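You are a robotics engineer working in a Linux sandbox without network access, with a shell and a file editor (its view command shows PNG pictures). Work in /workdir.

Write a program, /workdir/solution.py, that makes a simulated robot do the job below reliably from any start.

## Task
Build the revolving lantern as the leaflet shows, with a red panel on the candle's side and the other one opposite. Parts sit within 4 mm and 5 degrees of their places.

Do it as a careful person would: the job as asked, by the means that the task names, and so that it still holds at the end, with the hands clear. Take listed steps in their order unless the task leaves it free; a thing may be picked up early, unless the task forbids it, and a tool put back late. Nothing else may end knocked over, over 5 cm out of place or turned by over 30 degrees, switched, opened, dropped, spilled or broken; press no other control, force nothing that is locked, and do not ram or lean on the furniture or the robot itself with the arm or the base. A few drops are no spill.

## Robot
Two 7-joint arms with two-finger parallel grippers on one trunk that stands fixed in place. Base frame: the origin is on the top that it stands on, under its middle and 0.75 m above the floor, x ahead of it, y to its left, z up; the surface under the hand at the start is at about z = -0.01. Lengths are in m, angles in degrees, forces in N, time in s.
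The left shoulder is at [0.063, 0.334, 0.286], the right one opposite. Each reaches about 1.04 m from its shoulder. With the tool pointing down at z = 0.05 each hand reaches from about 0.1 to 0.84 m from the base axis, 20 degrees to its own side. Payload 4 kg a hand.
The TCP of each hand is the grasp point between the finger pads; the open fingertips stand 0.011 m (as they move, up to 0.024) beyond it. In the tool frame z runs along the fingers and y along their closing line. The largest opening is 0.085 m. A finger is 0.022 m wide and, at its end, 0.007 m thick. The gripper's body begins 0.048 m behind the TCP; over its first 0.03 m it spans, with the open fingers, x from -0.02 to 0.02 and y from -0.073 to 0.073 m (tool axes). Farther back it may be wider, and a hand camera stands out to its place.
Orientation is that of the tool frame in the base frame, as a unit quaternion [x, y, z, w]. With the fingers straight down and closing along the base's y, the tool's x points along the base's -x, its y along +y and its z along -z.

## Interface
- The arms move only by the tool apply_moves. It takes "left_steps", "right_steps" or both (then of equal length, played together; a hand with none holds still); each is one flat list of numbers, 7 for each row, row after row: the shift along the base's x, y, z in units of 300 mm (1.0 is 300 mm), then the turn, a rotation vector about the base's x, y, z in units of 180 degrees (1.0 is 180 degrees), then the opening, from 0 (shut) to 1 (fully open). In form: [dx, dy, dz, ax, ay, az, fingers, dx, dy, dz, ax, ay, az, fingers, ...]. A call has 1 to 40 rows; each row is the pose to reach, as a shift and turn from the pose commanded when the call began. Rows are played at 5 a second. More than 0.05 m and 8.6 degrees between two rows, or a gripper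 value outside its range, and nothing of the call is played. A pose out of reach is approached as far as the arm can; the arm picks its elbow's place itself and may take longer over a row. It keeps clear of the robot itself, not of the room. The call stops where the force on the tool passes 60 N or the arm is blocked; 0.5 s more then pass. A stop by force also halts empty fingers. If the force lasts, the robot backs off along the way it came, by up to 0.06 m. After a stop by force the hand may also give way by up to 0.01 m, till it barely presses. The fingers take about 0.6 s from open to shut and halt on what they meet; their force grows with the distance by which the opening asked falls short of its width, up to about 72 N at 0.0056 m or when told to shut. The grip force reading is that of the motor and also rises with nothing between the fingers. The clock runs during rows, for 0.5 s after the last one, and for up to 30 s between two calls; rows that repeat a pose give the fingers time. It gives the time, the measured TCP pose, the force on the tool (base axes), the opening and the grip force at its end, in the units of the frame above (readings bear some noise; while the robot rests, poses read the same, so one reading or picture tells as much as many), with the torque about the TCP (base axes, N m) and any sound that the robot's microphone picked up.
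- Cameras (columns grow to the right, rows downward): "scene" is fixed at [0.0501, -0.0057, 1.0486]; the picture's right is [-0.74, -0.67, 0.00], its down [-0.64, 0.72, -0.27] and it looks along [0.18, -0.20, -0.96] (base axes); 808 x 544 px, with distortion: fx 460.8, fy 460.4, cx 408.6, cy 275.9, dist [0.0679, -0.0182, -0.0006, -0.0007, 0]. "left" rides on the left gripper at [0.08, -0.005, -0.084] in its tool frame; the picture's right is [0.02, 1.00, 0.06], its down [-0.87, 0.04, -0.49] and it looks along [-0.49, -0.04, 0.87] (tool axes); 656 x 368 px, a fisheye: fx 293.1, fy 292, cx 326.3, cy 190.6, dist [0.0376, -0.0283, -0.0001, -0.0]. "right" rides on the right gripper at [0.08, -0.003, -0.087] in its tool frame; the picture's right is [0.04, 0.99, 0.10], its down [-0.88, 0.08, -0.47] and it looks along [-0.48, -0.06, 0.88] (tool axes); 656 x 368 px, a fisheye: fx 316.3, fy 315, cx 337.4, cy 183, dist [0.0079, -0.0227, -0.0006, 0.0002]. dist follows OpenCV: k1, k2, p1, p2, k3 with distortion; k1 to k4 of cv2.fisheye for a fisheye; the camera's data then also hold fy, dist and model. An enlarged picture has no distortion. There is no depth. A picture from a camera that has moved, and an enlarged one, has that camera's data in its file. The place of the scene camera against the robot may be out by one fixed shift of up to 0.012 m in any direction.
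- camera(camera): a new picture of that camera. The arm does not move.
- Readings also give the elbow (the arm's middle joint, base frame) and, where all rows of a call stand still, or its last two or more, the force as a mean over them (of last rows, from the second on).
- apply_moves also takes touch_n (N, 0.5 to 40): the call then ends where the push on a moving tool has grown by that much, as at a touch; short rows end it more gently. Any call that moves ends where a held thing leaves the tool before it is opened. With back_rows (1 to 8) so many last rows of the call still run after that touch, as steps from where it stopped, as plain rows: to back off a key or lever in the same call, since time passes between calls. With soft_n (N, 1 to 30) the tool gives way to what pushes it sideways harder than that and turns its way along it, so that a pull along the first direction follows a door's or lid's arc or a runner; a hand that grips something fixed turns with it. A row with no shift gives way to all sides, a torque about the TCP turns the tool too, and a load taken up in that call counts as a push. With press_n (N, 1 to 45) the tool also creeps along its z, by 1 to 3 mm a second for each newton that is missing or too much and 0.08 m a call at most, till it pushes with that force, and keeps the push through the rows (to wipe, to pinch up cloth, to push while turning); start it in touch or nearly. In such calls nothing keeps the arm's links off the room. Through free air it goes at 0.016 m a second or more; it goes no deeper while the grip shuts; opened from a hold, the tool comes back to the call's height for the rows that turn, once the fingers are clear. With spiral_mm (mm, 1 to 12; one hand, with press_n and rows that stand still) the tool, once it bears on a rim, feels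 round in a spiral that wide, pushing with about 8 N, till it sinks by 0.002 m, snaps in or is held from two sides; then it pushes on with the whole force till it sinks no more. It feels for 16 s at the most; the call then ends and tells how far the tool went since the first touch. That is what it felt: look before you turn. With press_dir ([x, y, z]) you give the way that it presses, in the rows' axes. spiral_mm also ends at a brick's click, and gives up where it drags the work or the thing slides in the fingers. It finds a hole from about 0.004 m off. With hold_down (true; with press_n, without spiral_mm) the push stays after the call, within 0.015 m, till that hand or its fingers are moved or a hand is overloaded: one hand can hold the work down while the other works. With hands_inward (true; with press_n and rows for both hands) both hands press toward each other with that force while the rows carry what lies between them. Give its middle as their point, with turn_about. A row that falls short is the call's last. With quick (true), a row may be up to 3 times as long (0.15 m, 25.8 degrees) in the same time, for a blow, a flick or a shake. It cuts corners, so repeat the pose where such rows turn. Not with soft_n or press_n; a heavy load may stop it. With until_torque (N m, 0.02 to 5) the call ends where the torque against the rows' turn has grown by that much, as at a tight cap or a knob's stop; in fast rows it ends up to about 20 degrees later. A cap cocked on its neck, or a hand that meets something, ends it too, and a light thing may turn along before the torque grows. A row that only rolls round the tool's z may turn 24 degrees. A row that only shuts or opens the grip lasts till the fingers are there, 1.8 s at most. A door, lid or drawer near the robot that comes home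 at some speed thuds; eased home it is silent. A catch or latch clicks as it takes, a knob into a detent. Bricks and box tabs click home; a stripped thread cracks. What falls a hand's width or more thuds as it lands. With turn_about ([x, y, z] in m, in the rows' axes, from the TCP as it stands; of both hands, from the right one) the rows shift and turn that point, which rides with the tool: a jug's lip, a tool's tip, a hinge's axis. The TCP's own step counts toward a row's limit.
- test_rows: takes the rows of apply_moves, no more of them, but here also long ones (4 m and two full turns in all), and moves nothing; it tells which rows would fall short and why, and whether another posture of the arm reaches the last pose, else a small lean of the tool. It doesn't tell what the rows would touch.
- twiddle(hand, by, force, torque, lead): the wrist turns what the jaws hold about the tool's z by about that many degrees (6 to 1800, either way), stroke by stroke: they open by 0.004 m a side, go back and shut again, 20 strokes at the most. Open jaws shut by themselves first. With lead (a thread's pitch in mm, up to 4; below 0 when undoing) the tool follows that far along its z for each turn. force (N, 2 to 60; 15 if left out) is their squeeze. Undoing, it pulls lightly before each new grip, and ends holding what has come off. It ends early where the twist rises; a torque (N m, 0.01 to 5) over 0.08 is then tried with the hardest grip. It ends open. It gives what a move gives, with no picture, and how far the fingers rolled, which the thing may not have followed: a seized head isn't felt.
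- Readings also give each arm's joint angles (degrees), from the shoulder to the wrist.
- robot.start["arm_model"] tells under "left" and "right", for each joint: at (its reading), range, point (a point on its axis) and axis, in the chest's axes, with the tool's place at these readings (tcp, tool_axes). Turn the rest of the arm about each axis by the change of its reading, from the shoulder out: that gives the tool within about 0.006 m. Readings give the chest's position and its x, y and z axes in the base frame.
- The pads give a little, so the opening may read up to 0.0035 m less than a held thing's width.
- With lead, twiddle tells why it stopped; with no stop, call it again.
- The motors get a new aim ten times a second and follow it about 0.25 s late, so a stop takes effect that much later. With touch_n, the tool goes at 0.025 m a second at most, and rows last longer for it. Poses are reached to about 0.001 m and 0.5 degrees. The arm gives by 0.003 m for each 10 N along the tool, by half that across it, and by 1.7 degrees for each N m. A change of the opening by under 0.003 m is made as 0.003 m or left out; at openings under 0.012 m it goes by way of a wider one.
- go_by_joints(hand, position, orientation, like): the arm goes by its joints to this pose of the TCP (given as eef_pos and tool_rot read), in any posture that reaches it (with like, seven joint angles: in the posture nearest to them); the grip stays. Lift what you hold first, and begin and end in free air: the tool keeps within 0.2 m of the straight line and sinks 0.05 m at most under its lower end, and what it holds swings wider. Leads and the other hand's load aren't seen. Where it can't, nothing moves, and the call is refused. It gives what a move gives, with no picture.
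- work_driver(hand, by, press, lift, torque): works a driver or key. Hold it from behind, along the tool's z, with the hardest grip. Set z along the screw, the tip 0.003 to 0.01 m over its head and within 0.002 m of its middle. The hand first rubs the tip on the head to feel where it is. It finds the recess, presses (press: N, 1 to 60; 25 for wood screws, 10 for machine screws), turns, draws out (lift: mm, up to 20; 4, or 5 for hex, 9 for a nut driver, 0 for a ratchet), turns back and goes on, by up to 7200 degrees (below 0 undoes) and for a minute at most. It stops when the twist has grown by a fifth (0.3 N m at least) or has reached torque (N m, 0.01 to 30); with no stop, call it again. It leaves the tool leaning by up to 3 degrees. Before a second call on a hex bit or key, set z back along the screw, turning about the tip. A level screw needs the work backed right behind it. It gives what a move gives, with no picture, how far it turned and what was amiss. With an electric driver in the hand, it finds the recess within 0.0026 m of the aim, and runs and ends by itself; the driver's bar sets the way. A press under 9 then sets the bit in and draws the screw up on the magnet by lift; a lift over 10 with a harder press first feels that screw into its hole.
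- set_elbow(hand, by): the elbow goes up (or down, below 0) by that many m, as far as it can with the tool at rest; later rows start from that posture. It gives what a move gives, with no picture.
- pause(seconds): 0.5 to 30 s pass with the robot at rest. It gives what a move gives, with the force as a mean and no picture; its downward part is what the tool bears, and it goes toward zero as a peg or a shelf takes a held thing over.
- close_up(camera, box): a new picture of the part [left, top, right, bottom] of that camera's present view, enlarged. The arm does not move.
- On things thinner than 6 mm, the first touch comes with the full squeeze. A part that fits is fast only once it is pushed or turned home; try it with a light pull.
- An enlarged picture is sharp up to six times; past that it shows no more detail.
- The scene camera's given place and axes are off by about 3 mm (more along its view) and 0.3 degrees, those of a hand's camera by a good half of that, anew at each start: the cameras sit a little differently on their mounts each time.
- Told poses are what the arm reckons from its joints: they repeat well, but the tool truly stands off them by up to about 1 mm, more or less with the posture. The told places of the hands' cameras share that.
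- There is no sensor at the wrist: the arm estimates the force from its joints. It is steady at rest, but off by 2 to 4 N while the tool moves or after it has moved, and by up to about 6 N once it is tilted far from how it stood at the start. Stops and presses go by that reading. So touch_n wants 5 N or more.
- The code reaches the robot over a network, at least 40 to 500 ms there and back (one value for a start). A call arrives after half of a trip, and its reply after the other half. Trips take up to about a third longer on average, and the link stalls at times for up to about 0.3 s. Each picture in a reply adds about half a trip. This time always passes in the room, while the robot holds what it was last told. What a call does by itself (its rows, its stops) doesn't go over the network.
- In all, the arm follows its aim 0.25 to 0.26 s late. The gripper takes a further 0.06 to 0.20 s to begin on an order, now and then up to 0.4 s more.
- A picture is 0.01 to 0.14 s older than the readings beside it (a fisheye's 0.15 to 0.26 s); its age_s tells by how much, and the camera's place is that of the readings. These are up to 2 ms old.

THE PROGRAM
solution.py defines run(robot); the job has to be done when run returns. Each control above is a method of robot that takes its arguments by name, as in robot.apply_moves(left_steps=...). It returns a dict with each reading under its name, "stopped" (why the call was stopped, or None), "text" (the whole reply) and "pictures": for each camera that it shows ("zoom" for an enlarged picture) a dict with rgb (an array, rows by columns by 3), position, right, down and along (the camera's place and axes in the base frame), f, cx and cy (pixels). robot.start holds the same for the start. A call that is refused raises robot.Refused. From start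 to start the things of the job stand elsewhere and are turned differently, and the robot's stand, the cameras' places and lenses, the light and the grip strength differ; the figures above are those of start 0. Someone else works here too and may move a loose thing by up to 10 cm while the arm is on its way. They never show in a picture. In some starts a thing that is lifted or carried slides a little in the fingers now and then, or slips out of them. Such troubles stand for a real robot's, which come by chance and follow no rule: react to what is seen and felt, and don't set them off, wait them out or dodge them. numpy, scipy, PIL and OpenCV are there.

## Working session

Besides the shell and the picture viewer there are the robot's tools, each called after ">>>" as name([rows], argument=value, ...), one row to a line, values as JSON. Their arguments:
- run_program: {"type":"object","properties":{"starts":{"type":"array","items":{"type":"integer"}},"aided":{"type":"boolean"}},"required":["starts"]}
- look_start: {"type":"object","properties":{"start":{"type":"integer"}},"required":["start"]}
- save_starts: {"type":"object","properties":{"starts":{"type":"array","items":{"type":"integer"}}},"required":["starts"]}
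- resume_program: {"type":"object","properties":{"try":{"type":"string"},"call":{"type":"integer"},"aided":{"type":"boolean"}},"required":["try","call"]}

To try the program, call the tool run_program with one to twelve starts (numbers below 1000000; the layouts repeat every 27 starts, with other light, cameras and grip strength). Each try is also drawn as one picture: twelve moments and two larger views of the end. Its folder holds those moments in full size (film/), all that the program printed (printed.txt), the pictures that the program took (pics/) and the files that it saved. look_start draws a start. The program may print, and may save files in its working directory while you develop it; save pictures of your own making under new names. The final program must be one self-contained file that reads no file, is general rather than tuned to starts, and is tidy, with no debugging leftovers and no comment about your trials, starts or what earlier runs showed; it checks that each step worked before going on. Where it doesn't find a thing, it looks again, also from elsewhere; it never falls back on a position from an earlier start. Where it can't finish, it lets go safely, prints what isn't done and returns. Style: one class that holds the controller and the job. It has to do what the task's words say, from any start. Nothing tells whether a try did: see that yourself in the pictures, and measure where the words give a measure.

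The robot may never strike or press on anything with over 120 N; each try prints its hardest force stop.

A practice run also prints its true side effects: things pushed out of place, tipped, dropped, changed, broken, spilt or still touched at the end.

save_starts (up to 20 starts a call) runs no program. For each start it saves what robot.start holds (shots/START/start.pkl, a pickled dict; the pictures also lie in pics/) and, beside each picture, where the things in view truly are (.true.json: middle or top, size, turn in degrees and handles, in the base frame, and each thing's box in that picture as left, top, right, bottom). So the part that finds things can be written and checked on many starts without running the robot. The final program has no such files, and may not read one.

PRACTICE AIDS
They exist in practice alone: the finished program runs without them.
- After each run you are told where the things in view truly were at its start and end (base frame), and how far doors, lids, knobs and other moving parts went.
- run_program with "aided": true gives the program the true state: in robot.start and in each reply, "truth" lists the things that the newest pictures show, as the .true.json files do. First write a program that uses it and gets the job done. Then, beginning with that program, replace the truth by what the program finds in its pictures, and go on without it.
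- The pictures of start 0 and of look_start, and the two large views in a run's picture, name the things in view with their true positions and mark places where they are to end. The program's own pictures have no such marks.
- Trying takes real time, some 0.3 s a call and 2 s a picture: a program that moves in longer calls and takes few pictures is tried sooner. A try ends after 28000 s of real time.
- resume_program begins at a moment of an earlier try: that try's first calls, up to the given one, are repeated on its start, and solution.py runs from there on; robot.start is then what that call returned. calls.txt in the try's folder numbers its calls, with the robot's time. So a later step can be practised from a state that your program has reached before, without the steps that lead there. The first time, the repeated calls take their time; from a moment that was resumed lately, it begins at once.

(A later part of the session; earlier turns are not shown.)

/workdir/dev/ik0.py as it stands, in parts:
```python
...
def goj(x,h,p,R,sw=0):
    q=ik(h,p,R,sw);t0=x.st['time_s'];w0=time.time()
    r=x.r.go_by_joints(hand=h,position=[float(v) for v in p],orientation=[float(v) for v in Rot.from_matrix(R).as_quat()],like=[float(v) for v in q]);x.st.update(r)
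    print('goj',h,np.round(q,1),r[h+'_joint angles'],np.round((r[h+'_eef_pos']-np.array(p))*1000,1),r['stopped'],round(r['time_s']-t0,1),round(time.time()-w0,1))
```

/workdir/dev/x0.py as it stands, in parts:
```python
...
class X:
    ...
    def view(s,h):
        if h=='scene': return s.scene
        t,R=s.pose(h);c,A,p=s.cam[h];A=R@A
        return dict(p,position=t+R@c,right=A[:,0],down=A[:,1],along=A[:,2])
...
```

View /workdir/tmp/a.png

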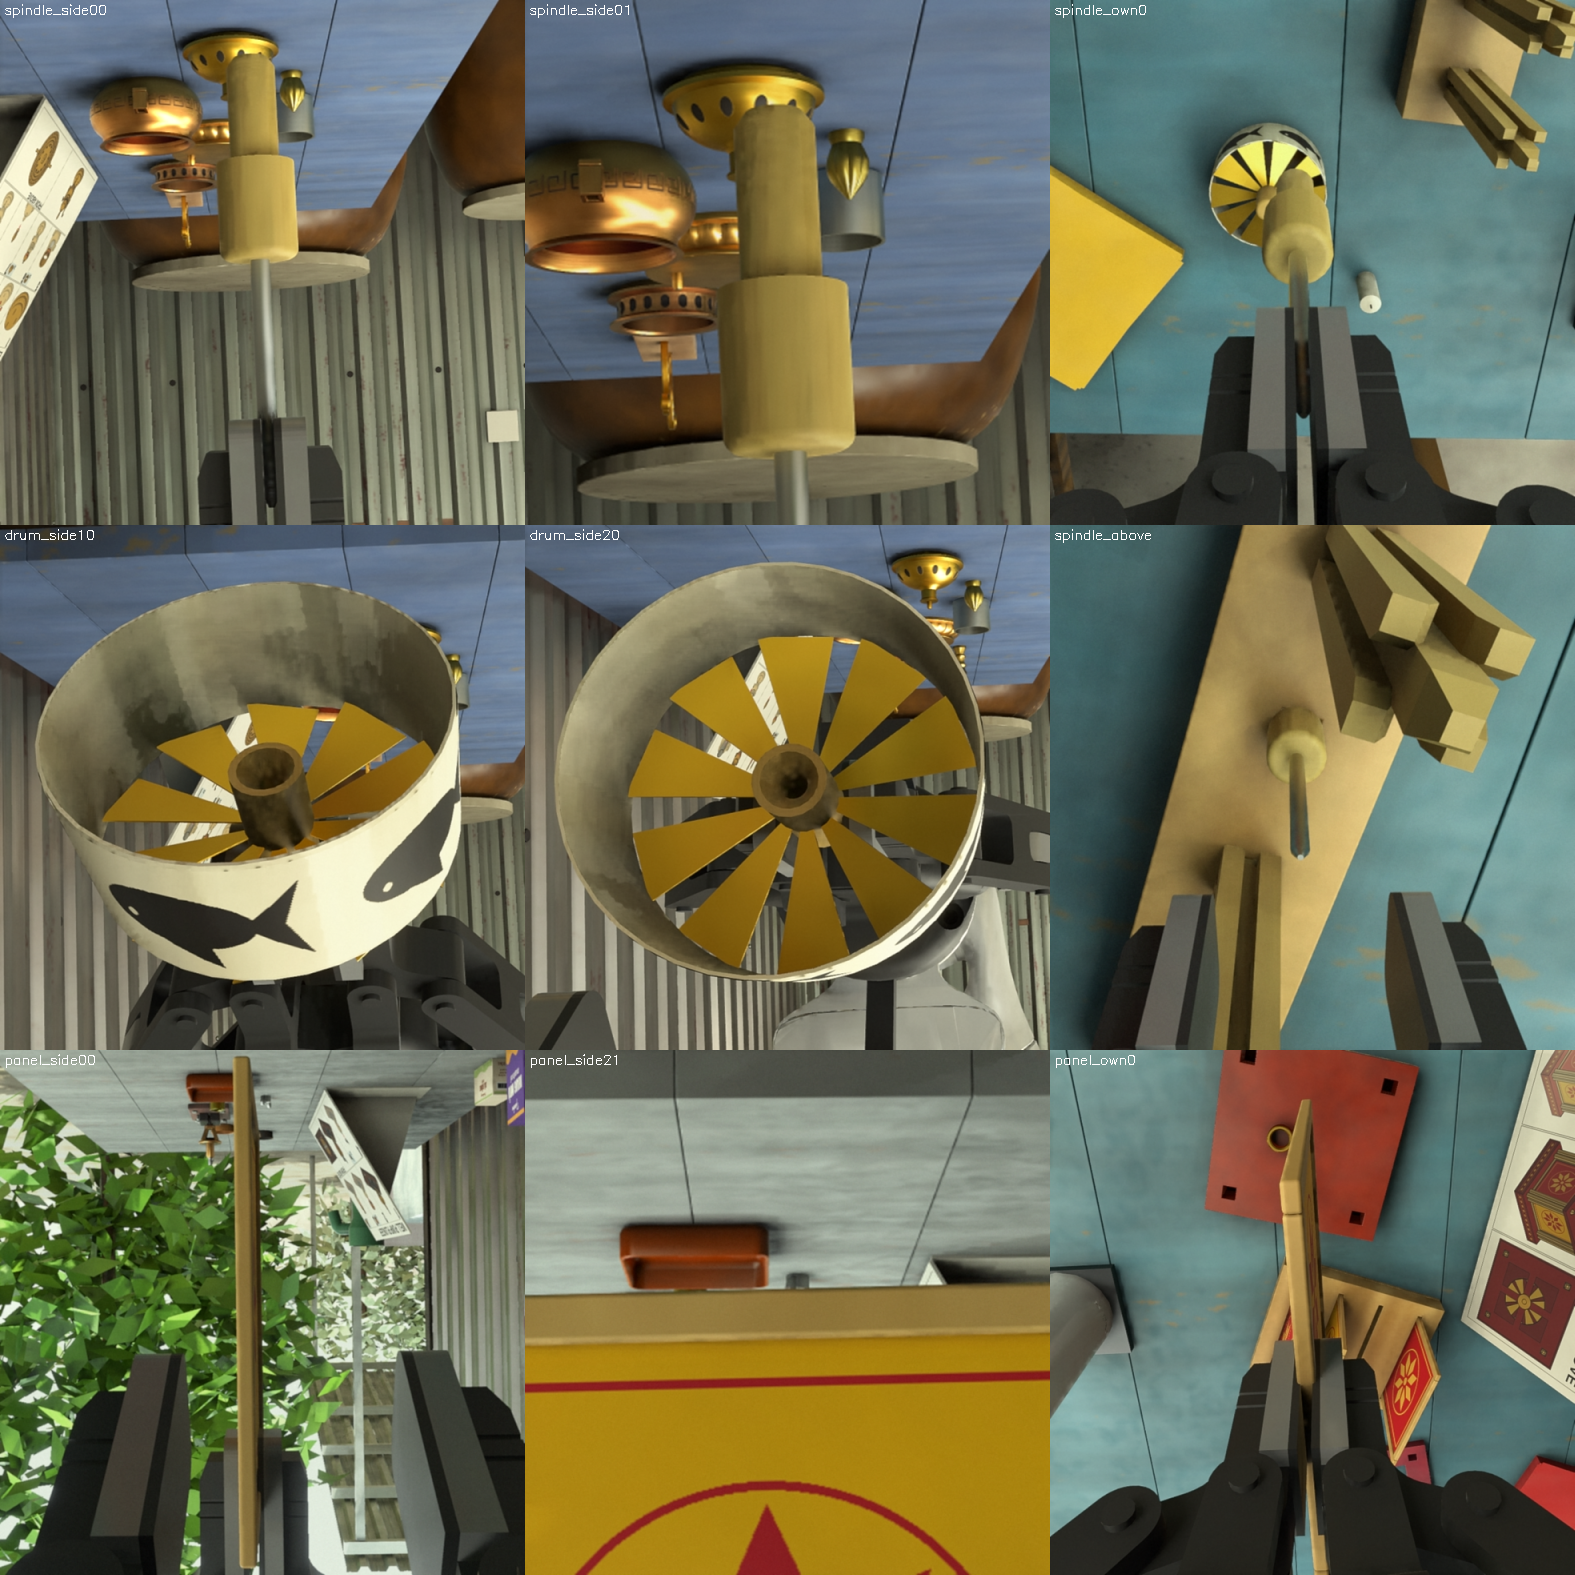

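```bash
cd /workdir && python3 - <<'E'
import json,numpy as np,glob,collections
np.set_printoptions(precision=2,suppress=True,linewidth=160)
D=collections.defaultdict(list)
for s in range(14):
    T={}
    for f in glob.glob(f'shots/{s}/pics/*.true.json'):
        for t in json.load(open(f))['things']: T[(t['name'],tuple(t['centre']))]=t
    T=list(T.values());g=lambda n:[t for t in T if n in t['name']]
    b=g('lantern base')[0]
    k=(b['size'][0]+g('lantern post')[0]['size'][2]+g('crown')[0]['size'][0]+g('panel rack')[0]['size'][1])/(150+147+144+160)
    z0=b['foot_top_z'][0]
    for t in T:
        if t['name'] in('leaflet',): continue
        D[t['name']].append([*(np.array(t['size'])/k),(t['foot_top_z'][0]-z0)/k,(t['foot_top_z'][1]-z0)/k])
    P=np.array([t['centre'][:2] for t in g('lantern post')+g('spindle')]);Q=np.array([t['centre'][:2] for t in g(' panel')])
    from scipy.spatial.distance import pdist
    l=g('leaflet')[0]
    print(s,round(k*1000,3),z0,round(pdist(P).max()/4/k,1),round(pdist(Q).max()/3/k,1),'base',b['centre'][:2],'prack',P.mean(0),'qrack',Q.mean(0),'crown',g('crown')[0]['centre'][:2],'candle',g('candle')[0]['centre'][:2],'drum',g('drum')[0]['centre'][:2],'leaf',l['centre'][:2],l['yaw'])
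for n,v in D.items(): print(n,np.mean(v,0),np.std(v,0))
E
cat > dev/a_geom.py <<'E'
"""Builds the revolving lantern: spindle and candle, drum, posts, panels, crown.

Every part has a small model of edges and solids. The hand cameras find a part by its colour,
and fitting the model's edges to an enlarged picture gives its pose, on the table or in the hand.
"""
import itertools

import cv2
import numpy as np
from scipy.spatial.transform import Rotation

MM = 0.001
DEG = np.pi / 180
HANDS = ("left", "right")
OTHER = {"left": "right", "right": "left"}
QUADRANTS = ((1, 1), (-1, 1), (-1, -1), (1, -1))


# ---------------------------------------------------------------- poses (4 x 4 matrices)

def shift(x=0.0, y=0.0, z=0.0):
    pose = np.eye(4)
    pose[:3, 3] = x, y, z
    return pose


def turn(axis, angle):
    """A turn about the axis "x", "y" or "z"."""
    i, j = {"x": (1, 2), "y": (2, 0), "z": (0, 1)}[axis]
    pose = np.eye(4)
    pose[i, i] = pose[j, j] = np.cos(angle)
    pose[j, i] = np.sin(angle)
    pose[i, j] = -pose[j, i]
    return pose


def inverse(pose):
    back = np.eye(4)
    back[:3, :3] = pose[:3, :3].T
    back[:3, 3] = -pose[:3, 3] @ pose[:3, :3]
    return back


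def apply(pose, points):
    return np.asarray(points) @ pose[:3, :3].T + pose[:3, 3]


def nudged(pose, step):
    """The pose shifted by step[:3] and turned about its own origin by step[3:], in base axes."""
    moved = pose.copy()
    moved[:3, :3] = Rotation.from_rotvec(step[3:]).as_matrix() @ pose[:3, :3]
    moved[:3, 3] += step[:3]
    return moved


def step_between(start, end):
    spin = Rotation.from_matrix(end[:3, :3] @ start[:3, :3].T).as_rotvec()
    return np.r_[end[:3, 3] - start[:3, 3], spin]


def heading(pose):
    return np.arctan2(pose[1, 0], pose[0, 0])


def lean(pose):
    """The angle between the pose's z and the z of the frame that it is given in."""
    return np.arccos(np.clip(pose[2, 2], -1, 1))


def unit(vectors):
    return vectors / np.maximum(np.linalg.norm(vectors, axis=-1, keepdims=True), 1e-12)


def ramp(value, zero, one):
    return np.clip((value - zero) / (one - zero), 0, 1)


E
cat > dev/c_vision.py <<'E'
# ---------------------------------------------------------------- pictures

def make_view(picture, camera):
    """An undistorted picture with its camera's pose."""
    image = cv2.GaussianBlur(picture["rgb"].astype(np.float32), (0, 0), 0.9)
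    return {"image": image, "camera": camera, "f": picture["f"],
            "centre": np.array([picture["cx"], picture["cy"]])}


def project(view, points):
    local = apply(inverse(view["camera"]), points)
    return local[..., :2] / np.maximum(local[..., 2:], MM) * view["f"] + view["centre"]


def in_frame(view, pixels, margin=3):
    return ((pixels > margin) & (pixels < np.array(view["image"].shape[1::-1]) - 1 - margin)).all(-1)


def hidden(points, eye, solids, shrink=0.15 * MM):
    """Which points the solids hide from the eye; all in one frame."""
    start = points[:, None] - solids[:, :3]
    ray = (eye - points)[:, None] + 1e-12
    half = solids[:, 3:6] - shrink
    ends = np.stack([(-half - start) / ray, (half - start) / ray])
    enter, leave = ends.min(0).max(-1), ends.max(0).min(-1)
    a = (ray[..., :2] ** 2).sum(-1)
    b = (ray[..., :2] * start[..., :2]).sum(-1)
    root = np.sqrt(np.maximum(b * b - a * ((start[..., :2] ** 2).sum(-1) - half[:, 0] ** 2), 0))
    is_round = solids[:, 6] > 0
    enter = np.where(is_round, np.maximum(enter, (-b - root) / a), enter)
    leave = np.where(is_round, np.minimum(leave, (-b + root) / a), leave)
    return (np.maximum(enter, 0) < np.minimum(leave, 1)).any(1)


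def in_sight(points, eye, bodies):
    """Which points none of the bodies, pairs of solids and pose, hides from the eye."""
    seen = np.ones(len(points), bool)
    for solids, pose in bodies:
        back = inverse(pose)
        seen[seen] = ~hidden(apply(back, points[seen]), apply(back, eye), solids)
    return seen


def visible_edges(model, pose, eye, bodies=()):
    """Points and directions, in the base frame, of the model's edges and outlines as the eye sees them."""
    points, along, radius = model["edges"][:, :3], model["edges"][:, 3:6], model["edges"][:, 6:7]
    to_eye = apply(inverse(pose), eye) - points
    to_eye -= (to_eye * along).sum(1, keepdims=True) * along
    sine = np.minimum(np.abs(radius) / np.linalg.norm(to_eye, axis=1, keepdims=True), 1)
    to_eye = unit(to_eye)
    points = points + np.abs(radius) * sine * to_eye + radius * np.sqrt(1 - sine ** 2) * np.cross(along, to_eye)
    points = apply(pose, points)
    seen = in_sight(points, eye, [(model["solids"], pose), *bodies])
    return points[seen], along[seen] @ pose[:3, :3].T


def edges_in_view(view, model, pose, bodies):
    """The visible edge points, with their pixels and their normals in the picture."""
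    points, along = visible_edges(model, pose, view["camera"][:3, 3], bodies)
    pixels = project(view, points)
    tangent = project(view, points + 0.1 * MM * along) - pixels
    depth = apply(inverse(view["camera"]), points)[:, 2]
    keep = in_frame(view, pixels) & (np.linalg.norm(tangent, axis=1) * depth > 0.008 * MM * view["f"])
    return points[keep], pixels[keep], unit(tangent[keep])[:, ::-1] * (1, -1)


def edge_maps(view, reach):
    """For eight directions, how near each pixel is to an edge of that direction: 1 on it, 0 at `reach` pixels."""
    if "edge_distance" not in view:
        dx = cv2.Sobel(view["image"], -1, 1, 0, scale=0.125)
        dy = cv2.Sobel(view["image"], -1, 0, 1, scale=0.125)
        xx, yy, xy = (dx * dx).sum(2), (dy * dy).sum(2), (dx * dy).sum(2)
        angle = 0.5 * np.arctan2(2 * xy, xx - yy)
        strength = np.sqrt(xx + yy)
        floor = max(2.0, 2.0 * np.percentile(strength, 40))
        crest = cv2.Canny((50 * strength * np.cos(angle)).astype(np.int16),
                          (50 * strength * np.sin(angle)).astype(np.int16),
                          50 * floor, 90 * floor, L2gradient=True) > 0
        view["edge_distance"] = np.stack([
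            cv2.distanceTransform((~(crest & (np.abs(np.cos(angle - k * np.pi / 8)) > 0.94))).astype(np.uint8),
                                  cv2.DIST_L2, 3) for k in range(8)])
    return np.maximum(1 - view["edge_distance"] / reach, 0)


def slide(view, model, poses, bodies, radius, axes=((1, 0, 0), (0, 1, 0)), keep=3):
    """Shifts each pose over a grid along two axes; gives those whose edges lie best on the picture's."""
    pixel = np.linalg.norm(apply(poses[0], model["middle"]) - view["camera"][:3, 3]) / view["f"]
    pitch = max(1.5 * pixel, radius / 14)
    maps = edge_maps(view, 1.5 + 1.2 * pitch / pixel)
    ticks = pitch * np.arange(-np.ceil(radius / pitch), np.ceil(radius / pitch) + 1)
    offsets = np.array(list(itertools.product(ticks, ticks))) @ np.array(axes, float)
    found = []
    for pose in poses:
        points, _, normals = edges_in_view(view, model, pose, bodies)
        if len(points) < 10:
            continue
        some = np.linspace(0, len(points) - 1, min(len(points), 200)).astype(int)
        direction = np.rint(np.arctan2(normals[some, 1], normals[some, 0]) * 8 / np.pi).astype(int) % 8
        pixels = project(view, points[some] + offsets[:, None])
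        inside = in_frame(view, pixels, 1)
        column, row = np.moveaxis(np.rint(pixels).astype(int) * inside[..., None], -1, 0)
        score = (maps[direction, row, column] * inside).mean(1).reshape(len(ticks), -1).astype(np.float32)
        for i in np.flatnonzero(score == cv2.dilate(score, np.ones((3, 3)))):
            found.append((score.flat[i], shift(*offsets[i]) @ pose))
    return [pose for _, pose in sorted(found, key=lambda pair: -pair[0])[:keep]]


def edge_offsets(view, pixels, normals, reach):
    """For each edge point, the way along its normal to the likeliest edge of the picture, and a weight."""
    across = np.arange(-np.ceil(reach) - 2, np.ceil(reach) + 3)
    profile = 0
    for aside in (-2, 0, 2):
        at = pixels[:, None] + across[:, None] * normals[:, None] + aside * (normals[:, None, ::-1] * (1, -1))
        profile = profile + cv2.remap(view["image"], at.astype(np.float32), None, cv2.INTER_LINEAR,
                                      borderMode=cv2.BORDER_REPLICATE) / 3
    slope = np.linalg.norm(profile[:, 2:] - profile[:, :-2], axis=2) / 2
    before, here, after = slope[:, :-2], slope[:, 1:-1], slope[:, 2:]
    places = across[2:-2] + 0.5 * (after - before) / np.maximum(2 * here - before - after, 1e-6)
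    crest = (here >= before) & (here > after) & (here > 1.5)
    merit = np.where(crest, np.sqrt(np.minimum(here, 25)) * np.exp(-1.5 * (across[2:-2] / reach) ** 2), 0)
    best = np.arange(len(pixels)), merit.argmax(1)
    return np.where(crest[best], places[best], 0), crest[best] * ramp(here[best], 1.0, 5.0)


def fit(view, model, pose, bodies, spread, expected=None, reach=5.0):
    """Fits the model's edges to the picture's, starting from `pose`.

    `spread` is how far shift (3), turn (3) and size (1) may be off the `expected` pose, as standard
    deviations or as a covariance. Gives the pose, the size against the model's, and the share of
    edge points that lie on an edge of the picture.
    """
    expected = pose if expected is None else expected
    spread = np.asarray(spread, float)
    stiffness = np.linalg.inv((np.diag(spread ** 2) if spread.ndim == 1 else spread) + 1e-12 * np.eye(7))
    axes, size, share = view["camera"][:3, :3], 1.0, 0.0
    for span in (*np.geomspace(max(reach, 2.5), 2.5, 4), 2.0, 2.0):
        points, pixels, normals = edges_in_view(view, scaled(model, size), pose, bodies)
        if len(points) < 10:
            return pose, size, 0.0
        offset, weight = edge_offsets(view, pixels, normals, span)
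        local = apply(inverse(view["camera"]), points)
        push = np.c_[normals, -(normals * local[:, :2]).sum(1) / local[:, 2]] @ axes.T * view["f"] / local[:, 2:]
        arm = points - pose[:3, 3]
        jacobian = np.c_[push, np.cross(arm, push), (arm * push).sum(1)]
        drift = np.r_[step_between(expected, pose), np.log(size)]
        step = np.zeros(7)
        for width in np.geomspace(span / 2, max(span / 6, 0.5), 5):
            trust = 0.5 * weight / (1 + ((offset - jacobian @ step) / width) ** 2) ** 2
            step = np.linalg.solve(jacobian.T @ (trust[:, None] * jacobian) + stiffness,
                                   jacobian.T @ (trust * offset) - stiffness @ drift)
        pose, size = nudged(pose, step[:6]), size * np.exp(step[6])
        share = np.mean(np.minimum(2 * weight, 1) * ramp(np.abs(offset - jacobian @ step), 1.6, 0.6))
    return pose, size, share


E
cat > dev/b_models.py <<'E'
# ---------------------------------------------------------------- models of the parts (mm)
# An edge point is (x, y, z, its direction, radius); with a radius it stands for the outline of a
# rod round that line. A solid is (its middle, its half sizes, 1 for an upright cylinder or 0 for a box).

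def line(start, end, pitch=3.0, radius=0.0):
    start, end = np.array(start, float), np.array(end, float)
    count = max(2, int(np.linalg.norm(end - start) / pitch))
    places = start + (end - start) * (np.arange(count)[:, None] + 0.75) / (count + 0.5)
    return np.c_[places, np.tile([*unit(end - start), radius], (count, 1))]


def rectangle(half_x, half_y, z, x=0, y=0, pitch=3.0):
    corners = [(x + i * half_x, y + j * half_y, z) for i, j in QUADRANTS]
    return np.vstack([line(corners[k - 1], corners[k], pitch) for k in range(4)])


def uprights(half_x, half_y, low, high, pitch=3.0):
    return np.vstack([line((i * half_x, j * half_y, low), (i * half_x, j * half_y, high), pitch) for i, j in QUADRANTS])


def circle(radius, z, x=0, pitch=1.5, rounding=0.0):
    angle = np.linspace(0, 2 * np.pi, int(2 * np.pi * radius / pitch), endpoint=False)
    cos, sin, one = np.cos(angle), np.sin(angle), np.ones_like(angle)
    return np.c_[x + (radius - rounding) * cos, (radius - rounding) * sin, (z - rounding) * one,
                 sin, -cos, 0 * one, rounding * one]


def rod(radius, low, high, pitch=1.5):
    return np.vstack([line((0, 0, low), (0, 0, high), pitch, side * radius) for side in (1, -1)])


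def box(half_x, half_y, low, high, x=0, y=0):
    return [x, y, (low + high) / 2, half_x, half_y, (high - low) / 2, 0]


def cylinder(radius, low, high, x=0, y=0):
    return [x, y, (low + high) / 2, radius, radius, (high - low) / 2, 1]


def scaled(model, factor):
    return {**model, "edges": model["edges"] * (factor, factor, factor, 1, 1, 1, factor),
            "solids": model["solids"] * (*[factor] * 6, 1), "corners": model["corners"] * factor,
            "middle": model["middle"] * factor}


def make_model(edges, solids):
    solids = np.array(solids, float)
    low, high = (solids[:, :3] - solids[:, 3:6]).min(0), (solids[:, :3] + solids[:, 3:6]).max(0)
    return scaled({"edges": np.vstack(edges), "solids": solids, "middle": (low + high) / 2,
                   "corners": np.array(list(itertools.product(*zip(low, high))))}, MM)


E
cat > dev/lib.py <<'E'
import pickle,json,glob,os,sys,time
for _f in sorted(glob.glob('/workdir/dev/[a-z]_*.py')): exec(compile(open(_f).read(),_f,'exec'))
np.set_printoptions(precision=3,suppress=True,linewidth=170)
def campose(p):
    C=np.eye(4);C[:3,:3]=Rotation.from_matrix(np.array([p['right'],p['down'],p['along']]).T).as_matrix();C[:3,3]=p['position'];return C
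def loadx(run,name):
    p=pickle.load(open(f'/workdir/runs/{run}/log.pkl','rb'))[name]
    p['rgb']=cv2.imread(f'/workdir/runs/{run}/{name}.png')[:,:,::-1]
    v=make_view(p,campose(p));v['raw']=p;v['rgb']=p['rgb'];return v
def draw(view,items,up=1):
    im=cv2.resize(np.ascontiguousarray(view['rgb'][:,:,::-1]),None,fx=up,fy=up,interpolation=cv2.INTER_CUBIC)
    for model,pose,bodies in items:
        pts,px,n=edges_in_view(view,model,pose,bodies)
        if not len(px): continue
        o,w=edge_offsets(view,px,n,2.0)
        for p,oo,ww in zip(px,o,w):
            cv2.circle(im,tuple(np.rint(((p+0.5)*up-0.5)*8).astype(int)),9,(0,255,0) if abs(oo)<1.1 and ww>0.25 else (255,0,255),-1,cv2.LINE_AA,3)
    return im
def rectify(view,plane,x0,x1,y0,y1,res):
    xs=np.arange(x0,x1,res);ys=np.arange(y1,y0,-res)
    X,Y=np.meshgrid(xs,ys)
    px=project(view,apply(plane,np.dstack([X,Y,0*X])*MM))
    return cv2.remap(np.ascontiguousarray(view['rgb'][:,:,::-1]),px.astype(np.float32),None,cv2.INTER_CUBIC)
def scan(view,pose,k,a,b,thr=2.5):
    "edge places along the line a->b (nominal mm)"
    a=np.array(a,float);b=np.array(b,float)
    n=int(np.linalg.norm(np.diff(project(view,apply(pose,np.array([a,b])*MM*k)),axis=0))*4)
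    P=a+(b-a)*np.linspace(0,1,n)[:,None];px=project(view,apply(pose,P*MM*k));t=unit(px[-1]-px[0])[::-1]*(1,-1)
    pr=np.mean([cv2.remap(view['image'],(px+s*t)[None].astype(np.float32),None,cv2.INTER_LINEAR)[0] for s in range(-3,4)],0)
    from scipy.ndimage import gaussian_filter1d as g
    s=np.linalg.norm(g(pr,2.5,axis=0,order=1),axis=1)*4;ax=np.argmax(abs(b-a))
    return ' '.join(f'{P[i,ax]:.2f}({s[i]:.0f})' for i in range(1,n-1) if s[i]>thr and s[i]>=s[i-1] and s[i]>s[i+1])
def tile(ims,c,sc=1):
    ims=[cv2.resize(i,None,fx=sc,fy=sc,interpolation=cv2.INTER_AREA) for i in ims]
    h=max(i.shape[0] for i in ims);w=max(i.shape[1] for i in ims)
    ims=[cv2.copyMakeBorder(i,0,h-i.shape[0],0,w-i.shape[1],0) for i in ims]
    while len(ims)%c: ims.append(np.zeros_like(ims[0]))
    return np.vstack([np.hstack(ims[i:i+c]) for i in range(0,len(ims),c)])
E
cat > tmp/g1.py <<'E'
exec(open('/workdir/dev/lib.py').read())
k=0.993
M=scaled(make_model([rectangle(75,75,0)],[box(75,75,-28,0)]),k)
for n in range(4):
    v=loadx('004_start1',f'base{n}')
    P=shift(0.205,-0.021,0.021)@turn('z',7*DEG)
    P=slide(v,M,[P],[],0.006)[0]
    P,_,sh=fit(v,M,P,[],[.01,.01,.01,.05,.05,.05,0],reach=8)
    print(n,P[:3,3]*1000,Rotation.from_matrix(P[:3,:3]).as_euler('xyz',degrees=True),sh)
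    if n in(0,3):
        print(' ',scan(v,P,k,(57,-80,0),(57,80,0),4));print(' ',scan(v,P,k,(-80,57,0),(80,57,0),4))
        if n==0: print('  side',scan(v,P,k,(-75,72,3),(-75,72,-35)))
    v=loadx('004_start1',f'cup{n}')
    print('  hole',scan(v,P,k,(0,-8,0),(0,8,0)),'| cupx',scan(v,P,k,(7,0,10),(36,0,10),4),'| cupy',scan(v,P,k,(21,-13,10),(21,13,10),4))
M=scaled(make_model([rectangle(72,72,0)],[box(72,72,-8,0)]),k)
for n in (0,3):
    v=loadx('004_start1',f'crown{n}')
    P=shift(0.369,-0.399,0.002)@turn('z',22*DEG)
    P=slide(v,M,[P],[],0.006)[0]
    P,_,sh=fit(v,M,P,[],[.01,.01,.01,.05,.05,.05,0],reach=8)
    print(n,P[:3,3]*1000,Rotation.from_matrix(P[:3,:3]).as_euler('xyz',degrees=True),sh)
    print(' ',scan(v,P,k,(-57,-80,0),(-57,80,0),4));print(' ',scan(v,P,k,(-25,-80,0),(-25,80,0),4));print('  side',scan(v,P,k,(44,25,3),(44,25,-15)))
E
python3 tmp/g1.py
```

```text
0 1.065 -0.01 50.0 40.0 base [0.136, -0.167] prack [0.21 0.09] qrack [ 0.3  -0.37] crown [0.279, -0.604] candle [0.095, 0.013] drum [0.307, -0.17] leaf [0.58, -0.175] -87.0
1 0.993 -0.007 49.9 39.7 base [0.205, -0.021] prack [0.24 0.28] qrack [ 0.34 -0.19] crown [0.369, -0.399] candle [0.155, 0.249] drum [0.355, 0.216] leaf [0.574, 0.152] -86.0
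2 1.038 -0.005 50.0 40.7 base [0.341, -0.104] prack [0.11 0.11] qrack [ 0.35 -0.32] crown [0.306, -0.502] candle [0.375, 0.248] drum [0.091, -0.156] leaf [0.599, -0.098] -101.0
3 0.958 -0.003 49.8 40.9 base [0.331, -0.161] prack [0.18 0.03] qrack [ 0.23 -0.37] crown [0.264, -0.565] candle [0.416, 0.171] drum [0.345, 0.352] leaf [0.592, -0.094] -74.0
4 1.055 -0.009 50.0 40.0 base [0.319, -0.163] prack [0.21 0.08] qrack [ 0.34 -0.37] crown [0.372, -0.619] candle [0.275, 0.339] drum [0.345, 0.255] leaf [0.601, -0.178] -100.0
0 [206.276 -19.342  23.412] [ 0.061 -0.092  7.255] 1.0
  -75.07(20) -61.88(23) -50.31(32) 50.31(26) 61.88(26) 74.98(23)
  -79.46(21) -78.02(19) -77.03(11) -76.31(16) -74.95(22) -74.14(12) -61.89(42) -50.36(42) -49.28(15) 50.45(34) 61.62(30) 62.97(10) 74.95(20)
  side -2.39(7) -16.13(3) -22.33(6) -28.26(6)
  hole -5.47(16) 5.07(14) | cupx 10.42(44) 11.40(38) 12.83(18) 23.77(5) 28.17(45) 29.85(34) 31.32(9) | cupy -10.54(10) -9.92(6) -7.40(14) 7.37(12) 8.48(6) 9.89(5) 10.48(7)
1 [204.079 -19.317  23.113] [0.114 0.025 7.231] 0.9927063763705232
  hole -5.33(37) -4.68(3) 5.56(22) | cupx 10.37(7) 11.00(17) 12.46(29) 13.47(16) 14.25(5) 26.51(4) 28.27(20) 30.81(6) 31.44(10) | cupy -10.59(44) -9.70(14) -8.22(32) -7.69(13) 3.34(5) 7.20(45) 8.78(13) 10.17(19) 10.59(11)
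2 [203.097 -20.557  22.607] [ 0.097 -0.232  7.186] 0.9275612901460147
  hole -5.49(41) 5.61(32) | cupx 7.82(17) 10.73(28) 11.17(69) 12.66(64) 13.96(29) 16.30(5) 20.03(6) 21.29(4) 28.81(18) 29.60(64) 31.10(51) 31.86(27) 33.12(6) 33.45(6) | cupy -12.46(14) -10.61(37) -9.83(47) -8.34(79) -7.62(23) 4.48(5) 7.23(44) 8.61(38) 10.07(65) 10.49(26)
3 [205.599 -18.204  22.848] [ 0.187 -0.121  7.222] 0.9994643945147361
  -74.96(22) -61.87(26) -59.52(7) -50.37(40) 50.37(35) 61.87(30) 74.96(22)
  -79.75(9) -75.16(16) -62.26(50) -59.46(6) -50.38(51) 50.29(38) 58.19(4) 59.54(6) 61.67(34) 62.77(10) 74.99(33) 76.77(18)
  hole -5.16(33) 3.00(4) 4.17(3) 4.66(3) 5.68(22) | cupx 10.09(10) 10.54(26) 12.65(27) 13.60(23) 16.06(5) 27.53(8) 28.42(28) 29.64(5) 31.04(6) 31.57(19) | cupy -10.85(5) -10.34(15) -9.72(11) -8.25(25) -7.30(6) 6.55(6) 7.54(21) 8.70(9) 10.13(19) 10.67(8)
0 [ 371.051 -397.365    4.334] [ 0.076  0.476 22.313] 0.9785212560738312
  -71.93(20) -60.95(22) -58.18(7) -51.05(22) 51.05(23) 61.02(21) 71.93(20)
  -72.03(19) -46.15(18) -43.85(9) -5.94(18) 6.17(15) 46.07(15) 71.96(21)
  side 2.33(22) -5.00(20) -8.17(5)
3 [ 371.291 -397.516    4.06 ] [ 0.137 -0.144 22.304] 1.0
  -71.96(20) -61.04(30) -59.33(8) -51.21(40) 51.06(36) 58.86(7) 61.20(33) 71.96(18)
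  -72.04(20) -46.19(20) -44.93(10) -43.03(5) -8.99(5) -5.99(17) 5.91(17) 42.72(5) 44.45(9) 46.42(21) 71.96(18) 79.37(5)
  side 0.52(13) -7.55(3)Traceback (most recent call last):
  File "<stdin>", line 10, in <module>
IndexError: list index out of range
```

```bash
cd /workdir && python3 - <<'E'
import json,numpy as np,glob,collections
np.set_printoptions(precision=2,suppress=True,linewidth=160)
D=collections.defaultdict(list)
for s in range(14):
    T={}
    for f in glob.glob(f'shots/{s}/pics/*.true.json'):
        for t in json.load(open(f))['things']: T[(t['name'],tuple(t['centre']))]=t
    T=list(T.values());g=lambda n:[t for t in T if n in t['name']]
    b=g('lantern base')[0]
    k=(b['size'][0]+g('lantern post')[0]['size'][2]+g('crown')[0]['size'][0])/(150+147+144)
    z0=b['foot_top_z'][0]
    for t in T:
        if t['name'] in('leaflet','stack of craft paper','mosquito coil box'): continue
        D[t['name']].append([*(np.array(t['size'])/k),(t['foot_top_z'][0]-z0)/k,(t['foot_top_z'][1]-z0)/k])
    P=np.array([t['centre'][:2] for t in g('lantern post')+g('spindle')]);Q=np.array([t['centre'][:2] for t in g(' panel')])
    l=g('leaflet')[0]
    if s>4: print(s,round(k*1000,3),z0,'base',b['centre'][:2],'prack',P.mean(0),'qrack',Q.mean(0),'crown',g('crown')[0]['centre'][:2],'candle',g('candle')[0]['centre'][:2],'drum',g('drum')[0]['centre'][:2],'leaf',l['centre'][:2],l['yaw'])
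for n,v in D.items(): print(n,np.mean(v,0),np.std(v,0))
E
cat > tmp/g2.py <<'E'
exec(open('/workdir/dev/lib.py').read())
k=1.055
def rep(P,sh): print(P[:3,3]*1000,Rotation.from_matrix(P[:3,:3]).as_euler('xyz',degrees=True),sh)
def tool(v,h): 
    t,R=v['raw'][h];T=np.eye(4);T[:3,:3]=R;T[:3,3]=t;return T
print('POST')
M=scaled(make_model([uprights(9,9,0,112),rectangle(9,9,0,pitch=1),uprights(5.5,5.5,-19,0)],[box(9,9,0,112),box(5.5,5.5,-19,0)]),k)
v=loadx('006_start4','post_side00');T=tool(v,'left')
P=shift(*T[:3,3])@shift(0,0,0.012-0.125*k)
P=slide(v,M,[P],[],0.006,axes=((1,0,0),(0,0,1)))[0]
P,_,sh=fit(v,M,P,[],[.01,.002,.01,.003,.05,.003,0],reach=5);rep(P,sh)
print(' z',scan(v,P,k,(6.5,-9,-5),(6.5,-9,120)),'| tenon',scan(v,P,k,(0,-5.5,-26),(0,-5.5,-5)),'| top',scan(v,P,k,(0,-3,113),(0,-3,129),2))
print(' x',scan(v,P,k,(-11,-9,10),(11,-9,10)))
v=loadx('006_start4','post_side02')
print(' x',scan(v,P,k,(-11,-9,10),(11,-9,10)),'| ten',scan(v,P,k,(-8,-5.5,-15),(8,-5.5,-15)),'| tip',scan(v,P,k,(-8,-4.5,-21),(8,-4.5,-21)),'| z',scan(v,P,k,(0,-5,-26),(0,-5,3),1.5),'|',scan(v,P,k,(7,-9,-3),(7,-9,3),1.5))
v=loadx('006_start4','post_side01')
print(' topx',scan(v,P,k,(-7,-4,117),(7,-4,117)),'|',scan(v,P,k,(-7,-2,124),(7,-2,124)),'| z',scan(v,P,k,(0,-3,113),(0,-3,129),1),'|',scan(v,P,k,(7,-9,105),(7,-9,115),2))
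for z in (100,105,107,109): print(z,scan(v,P,k,(-7,-9,z),(7,-9,z),2))
print('SPINDLE')
M=scaled(make_model([rod(8,0,19),circle(8,0),rod(5,-19,0),rod(2,24,50)],[cylinder(8,0,22)]),k)
v=loadx('007_start4','spindle_side00');T=tool(v,'left')
P=shift(*T[:3,3])@shift(0,0,-0.006-0.070*k)
P=slide(v,M,[P],[],0.006,axes=((1,0,0),(0,0,1)))[0]
P,_,sh=fit(v,M,P,[],[.01,.002,.01,.003,.05,.003,0],reach=5);rep(P,sh)
print(' top',scan(v,P,k,(0,0,60),(0,0,75)))
v=loadx('007_start4','spindle_side01')
for z in (-21,-19,-5,5,19,21,30): print(z,scan(v,P,k,(-10,0,z),(10,0,z),3))
print(scan(v,P,k,(0,-4,-26),(0,-4,-15)),'|',scan(v,P,k,(4,0,18),(4,0,26)))
print('DRUM')
M=scaled(make_model([circle(36,0),circle(36,34),rod(36,0,34)],[cylinder(36,0,34)]),k)
for n in ('00','10','20'):
    v=loadx('007_start4','drum_side'+n);T=tool(v,'left')
    P=T@turn('y',np.pi)@shift(0,0,-0.010-0.054*k)
    P=slide(v,M,[P],[],0.008,axes=v['camera'][:3,:2].T)[0]
    P,_,sh=fit(v,M,P,[],[.005,.005,.005,.01,.01,.01,0],reach=12);rep(inverse(T)@P,sh)
    if n=='00': print(scan(v,P,k,(-36,0,-4),(-36,0,40),4),'|',scan(v,P,k,(0,0,36),(0,0,60),4),'|',scan(v,P,k,(0,-10,38),(0,10,38),4))
    else:
        for z in (16,18,20,22): print(z,scan(v,P,k,(-10,0,z),(10,0,z),3))
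print('PANEL')
M=scaled(make_model([line((51,1.8,0),(51,1.8,108)),line((-51,1.8,0),(-51,1.8,108)),line((-51,1.8,0),(51,1.8,0)),line((-51,1.8,108),(51,1.8,108))],[box(51,1.8,0,108)]),k)
v=loadx('007_start4','panel_side20');T=tool(v,'right_')
P=shift(*T[:3,3])@shift(0,0,-0.004-0.108*k)
P=slide(v,M,[P],[],0.008,axes=((1,0,0),(0,0,1)))[0]
P,_,sh=fit(v,M,P,[],[.01,.005,.01,.01,.05,.01,0],reach=5);rep(P,sh)
print(scan(v,P,k,(-54,1.8,15),(54,1.8,15)));print(scan(v,P,k,(36,1.8,-3),(36,1.8,111)))
v=loadx('007_start4','panel_side01');T=tool(v,'right_');P=shift(*T[:3,3])@shift(0,0,-0.004-0.108*k)
print(scan(v,P,k,(-8,51,10),(8,51,10)))
ims=[cv2.imread('/workdir/runs/007_start4/'+n+'.png') for n in('panel_side10','panel_above','drum_above')]
v=loadx('006_start4','grip180_85');T=tool(v,'left');ims.append(rectify(v,T@turn('x',np.pi/2),-110,110,-190,30,0.34))
v=loadx('006_start4','grip90_85');T=tool(v,'left');ims.append(rectify(v,T@shift(0.011,0,0)@turn('z',np.pi/2)@turn('x',np.pi/2),-110,110,-190,30,0.34))
v=loadx('006_start4','grip90_0');T=tool(v,'left');ims.append(rectify(v,T@shift(0.011,0,0)@turn('z',np.pi/2)@turn('x',np.pi/2),-110,110,-190,30,0.34))
for im in ims[3:]:
    for a in range(-100,101,20):
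        cv2.line(im,(int((a+110)/.34),0),(int((a+110)/.34),646),(0,255,255),1);cv2.putText(im,str(a),(int((a+110)/.34),12),0,.4,(0,0,255))
    for a in range(-180,30,20):
        cv2.line(im,(0,int((30-a)/.34)),(646,int((30-a)/.34)),(0,255,255),1);cv2.putText(im,str(a),(0,int((30-a)/.34)),0,.4,(0,0,255))
cv2.imwrite('/workdir/tmp/a.png',tile(ims,3,0.8))
E
python3 tmp/g2.py
```

```text
5 1.02 -0.009 base [0.309, 0.129] prack [0.21 0.4 ] qrack [ 0.21 -0.06] crown [0.327, -0.288] candle [0.419, 0.55] drum [0.134, 0.146] leaf [0.594, 0.198] -95.0
6 1.054 -0.002 base [0.333, -0.122] prack [0.21 0.13] qrack [ 0.21 -0.32] crown [0.378, -0.538] candle [0.414, 0.029] drum [0.132, -0.172] leaf [0.578, -0.193] -82.0
7 0.937 -0.002 base [0.279, -0.274] prack [ 0.16 -0.02] qrack [ 0.24 -0.45] crown [0.302, -0.663] candle [0.429, -0.099] drum [0.326, -0.058] leaf [0.604, -0.274] -80.0
8 1.073 -0.006 base [0.245, -0.245] prack [0.23 0.01] qrack [ 0.27 -0.42] crown [0.029, -0.559] candle [0.134, 0.134] drum [0.415, -0.042] leaf [0.518, -0.356] -82.0
9 1.057 -0.006 base [0.192, 0.094] prack [0.24 0.35] qrack [ 0.29 -0.12] crown [0.305, -0.42] candle [0.385, 0.24] drum [0.357, 0.296] leaf [0.548, 0.13] -95.0
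10 1.048 0.0 base [0.261, -0.212] prack [ 0.12 -0.03] qrack [ 0.26 -0.42] crown [0.239, -0.669] candle [0.429, 0.0] drum [0.347, 0.165] leaf [0.548, -0.276] -92.0
11 1.025 -0.004 base [0.191, -0.171] prack [0.12 0.12] qrack [ 0.34 -0.37] crown [0.111, -0.637] candle [0.256, 0.007] drum [0.3, 0.189] leaf [0.498, -0.017] -89.0
12 0.932 -0.008 base [0.183, -0.061] prack [0.25 0.25] qrack [ 0.22 -0.24] crown [0.284, -0.533] candle [0.015, 0.234] drum [0.365, 0.167] leaf [0.575, -0.114] -78.0
13 0.966 -0.004 base [0.198, -0.021] prack [0.16 0.25] qrack [ 0.23 -0.19] crown [0.233, -0.438] candle [0.284, 0.237] drum [0.344, 0.157] leaf [0.549, 0.008] -99.0
lantern base [150.04 150.04  37.97   0.    37.89] [0.23 0.23 0.31 0.   0.36]
lantern post [ 17.93  17.93 147.09   5.83 152.92] [0.24 0.24 0.19 0.44 0.4 ]
spindle [15.96 15.96 91.97  5.83 98.02] [0.25 0.25 0.29 0.44 0.34]
short candle [13.98 13.98 32.13  0.   31.92] [0.29 0.29 0.21 0.   0.45]
fish drum [72.35 72.35 54.07  0.   53.79] [0.29 0.29 0.26 0.   0.47]
red panel [101.95   3.65 107.93   4.08 111.93] [0.34 0.31 0.25 0.34 0.34]
yellow panel [101.95   3.65 107.93   4.08 111.93] [0.34 0.31 0.25 0.34 0.34]
lantern crown [143.86 143.86  40.     0.    39.87] [0.25 0.25 0.29 0.   0.35]
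panel rack [129.76 159.9   23.91   0.    23.91] [0.28 0.29 0.3  0.   0.3 ]
post rack [249.84  59.68  28.24   0.    27.83] [0.41 0.18 0.2  0.   0.32]
POST
[330.705 198.431 241.772] [ 0.008 -0.002  0.014] 0.8793641038871447
 z -4.37(9) -1.05(3) 0.02(42) 109.71(13) 110.78(3) 114.16(5) 117.43(6) | tenon -24.73(3) -21.20(23) -18.87(14) | top 118.83(3) 119.57(5) 124.60(11)
 x -10.36(9) -8.96(16) -2.39(53) -1.31(4) -0.10(4) 2.33(41) 9.09(32)
 x -10.26(5) -9.21(9) -8.84(17) -2.29(50) -1.89(3) -0.24(3) 2.48(35) 9.13(36) | ten -5.33(20) 5.68(22) | tip -3.92(15) 4.21(13) | z -21.31(23) -19.00(13) -5.57(2) -4.53(2) -2.69(2) -1.54(4) -0.05(27) 0.42(5) | -0.80(2) -0.01(36)
 topx -6.86(13) -6.41(7) -5.91(5) -5.26(4) -4.64(4) -4.25(21) -3.91(23) -0.43(5) 4.03(11) 4.62(4) 6.05(6) 6.47(55) | -6.86(12) -6.41(6) -5.79(5) -5.34(5) -4.61(6) -4.15(52) -2.18(39) 2.21(10) 2.89(3) 4.01(8) 4.92(3) 6.04(4) 6.58(53) | z 116.95(1) 118.75(1) 119.02(1) 119.36(4) 120.27(2) 124.72(10) 126.90(1) | 109.88(21)
100 -2.43(49) -0.19(4) 0.94(2) 2.43(31)
105 -2.42(42) -1.97(5) -1.45(4) -0.98(3) 2.47(29)
107 -6.70(2) -3.00(26) -2.39(3) -1.48(2) -0.04(2) 3.05(17)
109 -6.61(2) -3.96(25) -0.35(5) 3.85(18)
SPINDLE
[330.603 149.951 271.601] [ 0.002  0.145 -0.   ] 0.7844414640708337
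 top 61.04(4) 61.96(3) 64.12(3) 64.84(6) 65.92(5) 66.48(5) 67.04(4) 67.48(4) 68.20(3) 70.16(39) 73.60(83)
-21 -4.41(17) -3.79(20) -2.73(3) 2.78(3) 3.50(5) 4.41(4) 8.87(10) 9.51(11)
-19 -9.88(8) -8.79(11) -6.58(5) -4.73(37) 2.46(7) 4.01(5) 5.07(4) 5.39(9)
-5 -7.72(3) -7.23(4) -4.73(33) 1.99(3) 3.95(6) 4.56(3) 5.32(19) 5.78(3) 6.35(4)
5 -8.51(22) -8.19(18) -7.73(35) -6.95(4) 5.09(6) 6.39(3) 8.34(16)
19 -7.59(32) 3.39(4) 6.74(8) 7.59(5) 8.20(19)
21 -1.69(11) -1.25(12) 0.04(12) 1.35(4) 2.27(15)
30 
-25.65(8) -25.03(53) -24.44(3) -23.08(4) -22.73(3) -22.14(10) -21.49(51) -21.07(3) -20.67(3) | 19.28(5) 20.28(4) 21.04(9) 21.78(3) 24.90(6) 25.46(4)
DRUM
[ 1.042 -0.944 65.479] [ 179.879   -0.18  -180.   ] 0.5294252947937756
-3.84(6) -2.11(13) -0.03(37) 12.30(30) 19.10(31) 31.11(5) 32.18(36) 33.44(37) | 54.22(4) 54.89(13) | -9.43(8) -8.30(10) -7.43(26) -5.17(8) -3.28(6) 1.77(5) 5.55(9) 6.98(17) 7.81(8) 8.42(30) 8.94(4)
[ 0.382 -1.231 65.62 ] [-179.775   -0.021  180.   ] 0.6293572194832869
16 -7.48(27) -5.85(38) -2.23(6) 5.01(22) 6.54(20)
18 -5.58(23) -3.89(33) -0.42(6) 7.05(21) 8.63(20)
20 -7.52(3) -3.56(21) -1.87(32) 1.50(5) 9.10(21)
22 -5.93(4) -4.55(4) -1.53(22) 0.16(31) 3.49(3) 5.82(4)
[ 1.293 -1.187 67.058] [179.81    0.229 180.   ] 0.8849368532004973
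16 -9.05(30) -8.09(3) -6.98(21) -5.42(17) -3.51(22) -1.22(3) 0.99(9) 5.46(17) 7.82(13) 8.55(6)
18 -9.69(8) -8.84(23) -6.56(20) -4.98(16) -3.09(26) -0.97(4) 0.62(8) 1.58(4) 3.05(4) 5.98(17) 7.57(8)
20 -9.41(10) -8.67(15) -6.09(19) -4.45(16) -2.66(27) -0.55(5) 0.35(3) 1.13(10) 3.52(5) 6.52(17) 8.09(11)
22 -9.29(7) -8.54(18) -7.79(4) -5.61(18) -3.95(17) -2.21(24) 1.66(9) 3.95(6) 7.00(17) 8.62(11)
PANEL
[ 326.808 -150.421  262.801] [ 0.109  0.529 -0.109] 0.5701984364355837
-53.79(4) -52.50(47) -50.83(47) -45.52(24) -44.23(16) -42.94(3) -40.47(30) -39.40(30) 39.51(30) 40.58(30) 44.82(15) 45.73(10) 50.51(15) 51.05(13) 53.62(12)
-2.84(21) -2.10(7) -0.61(24) 0.30(20) 5.29(11) 6.09(19) 10.82(31) 11.83(32) 96.06(10) 97.18(9) 101.75(10) 102.65(10) 107.49(6) 108.08(10) 110.10(4) 110.68(3)
-6.49(4) -4.43(52) -4.12(13) -3.83(13) -1.27(11) -0.83(5) -0.62(10) -0.35(9) 0.16(47) 1.06(36) 1.46(3) 1.84(8) 2.48(6) 3.30(37)
```

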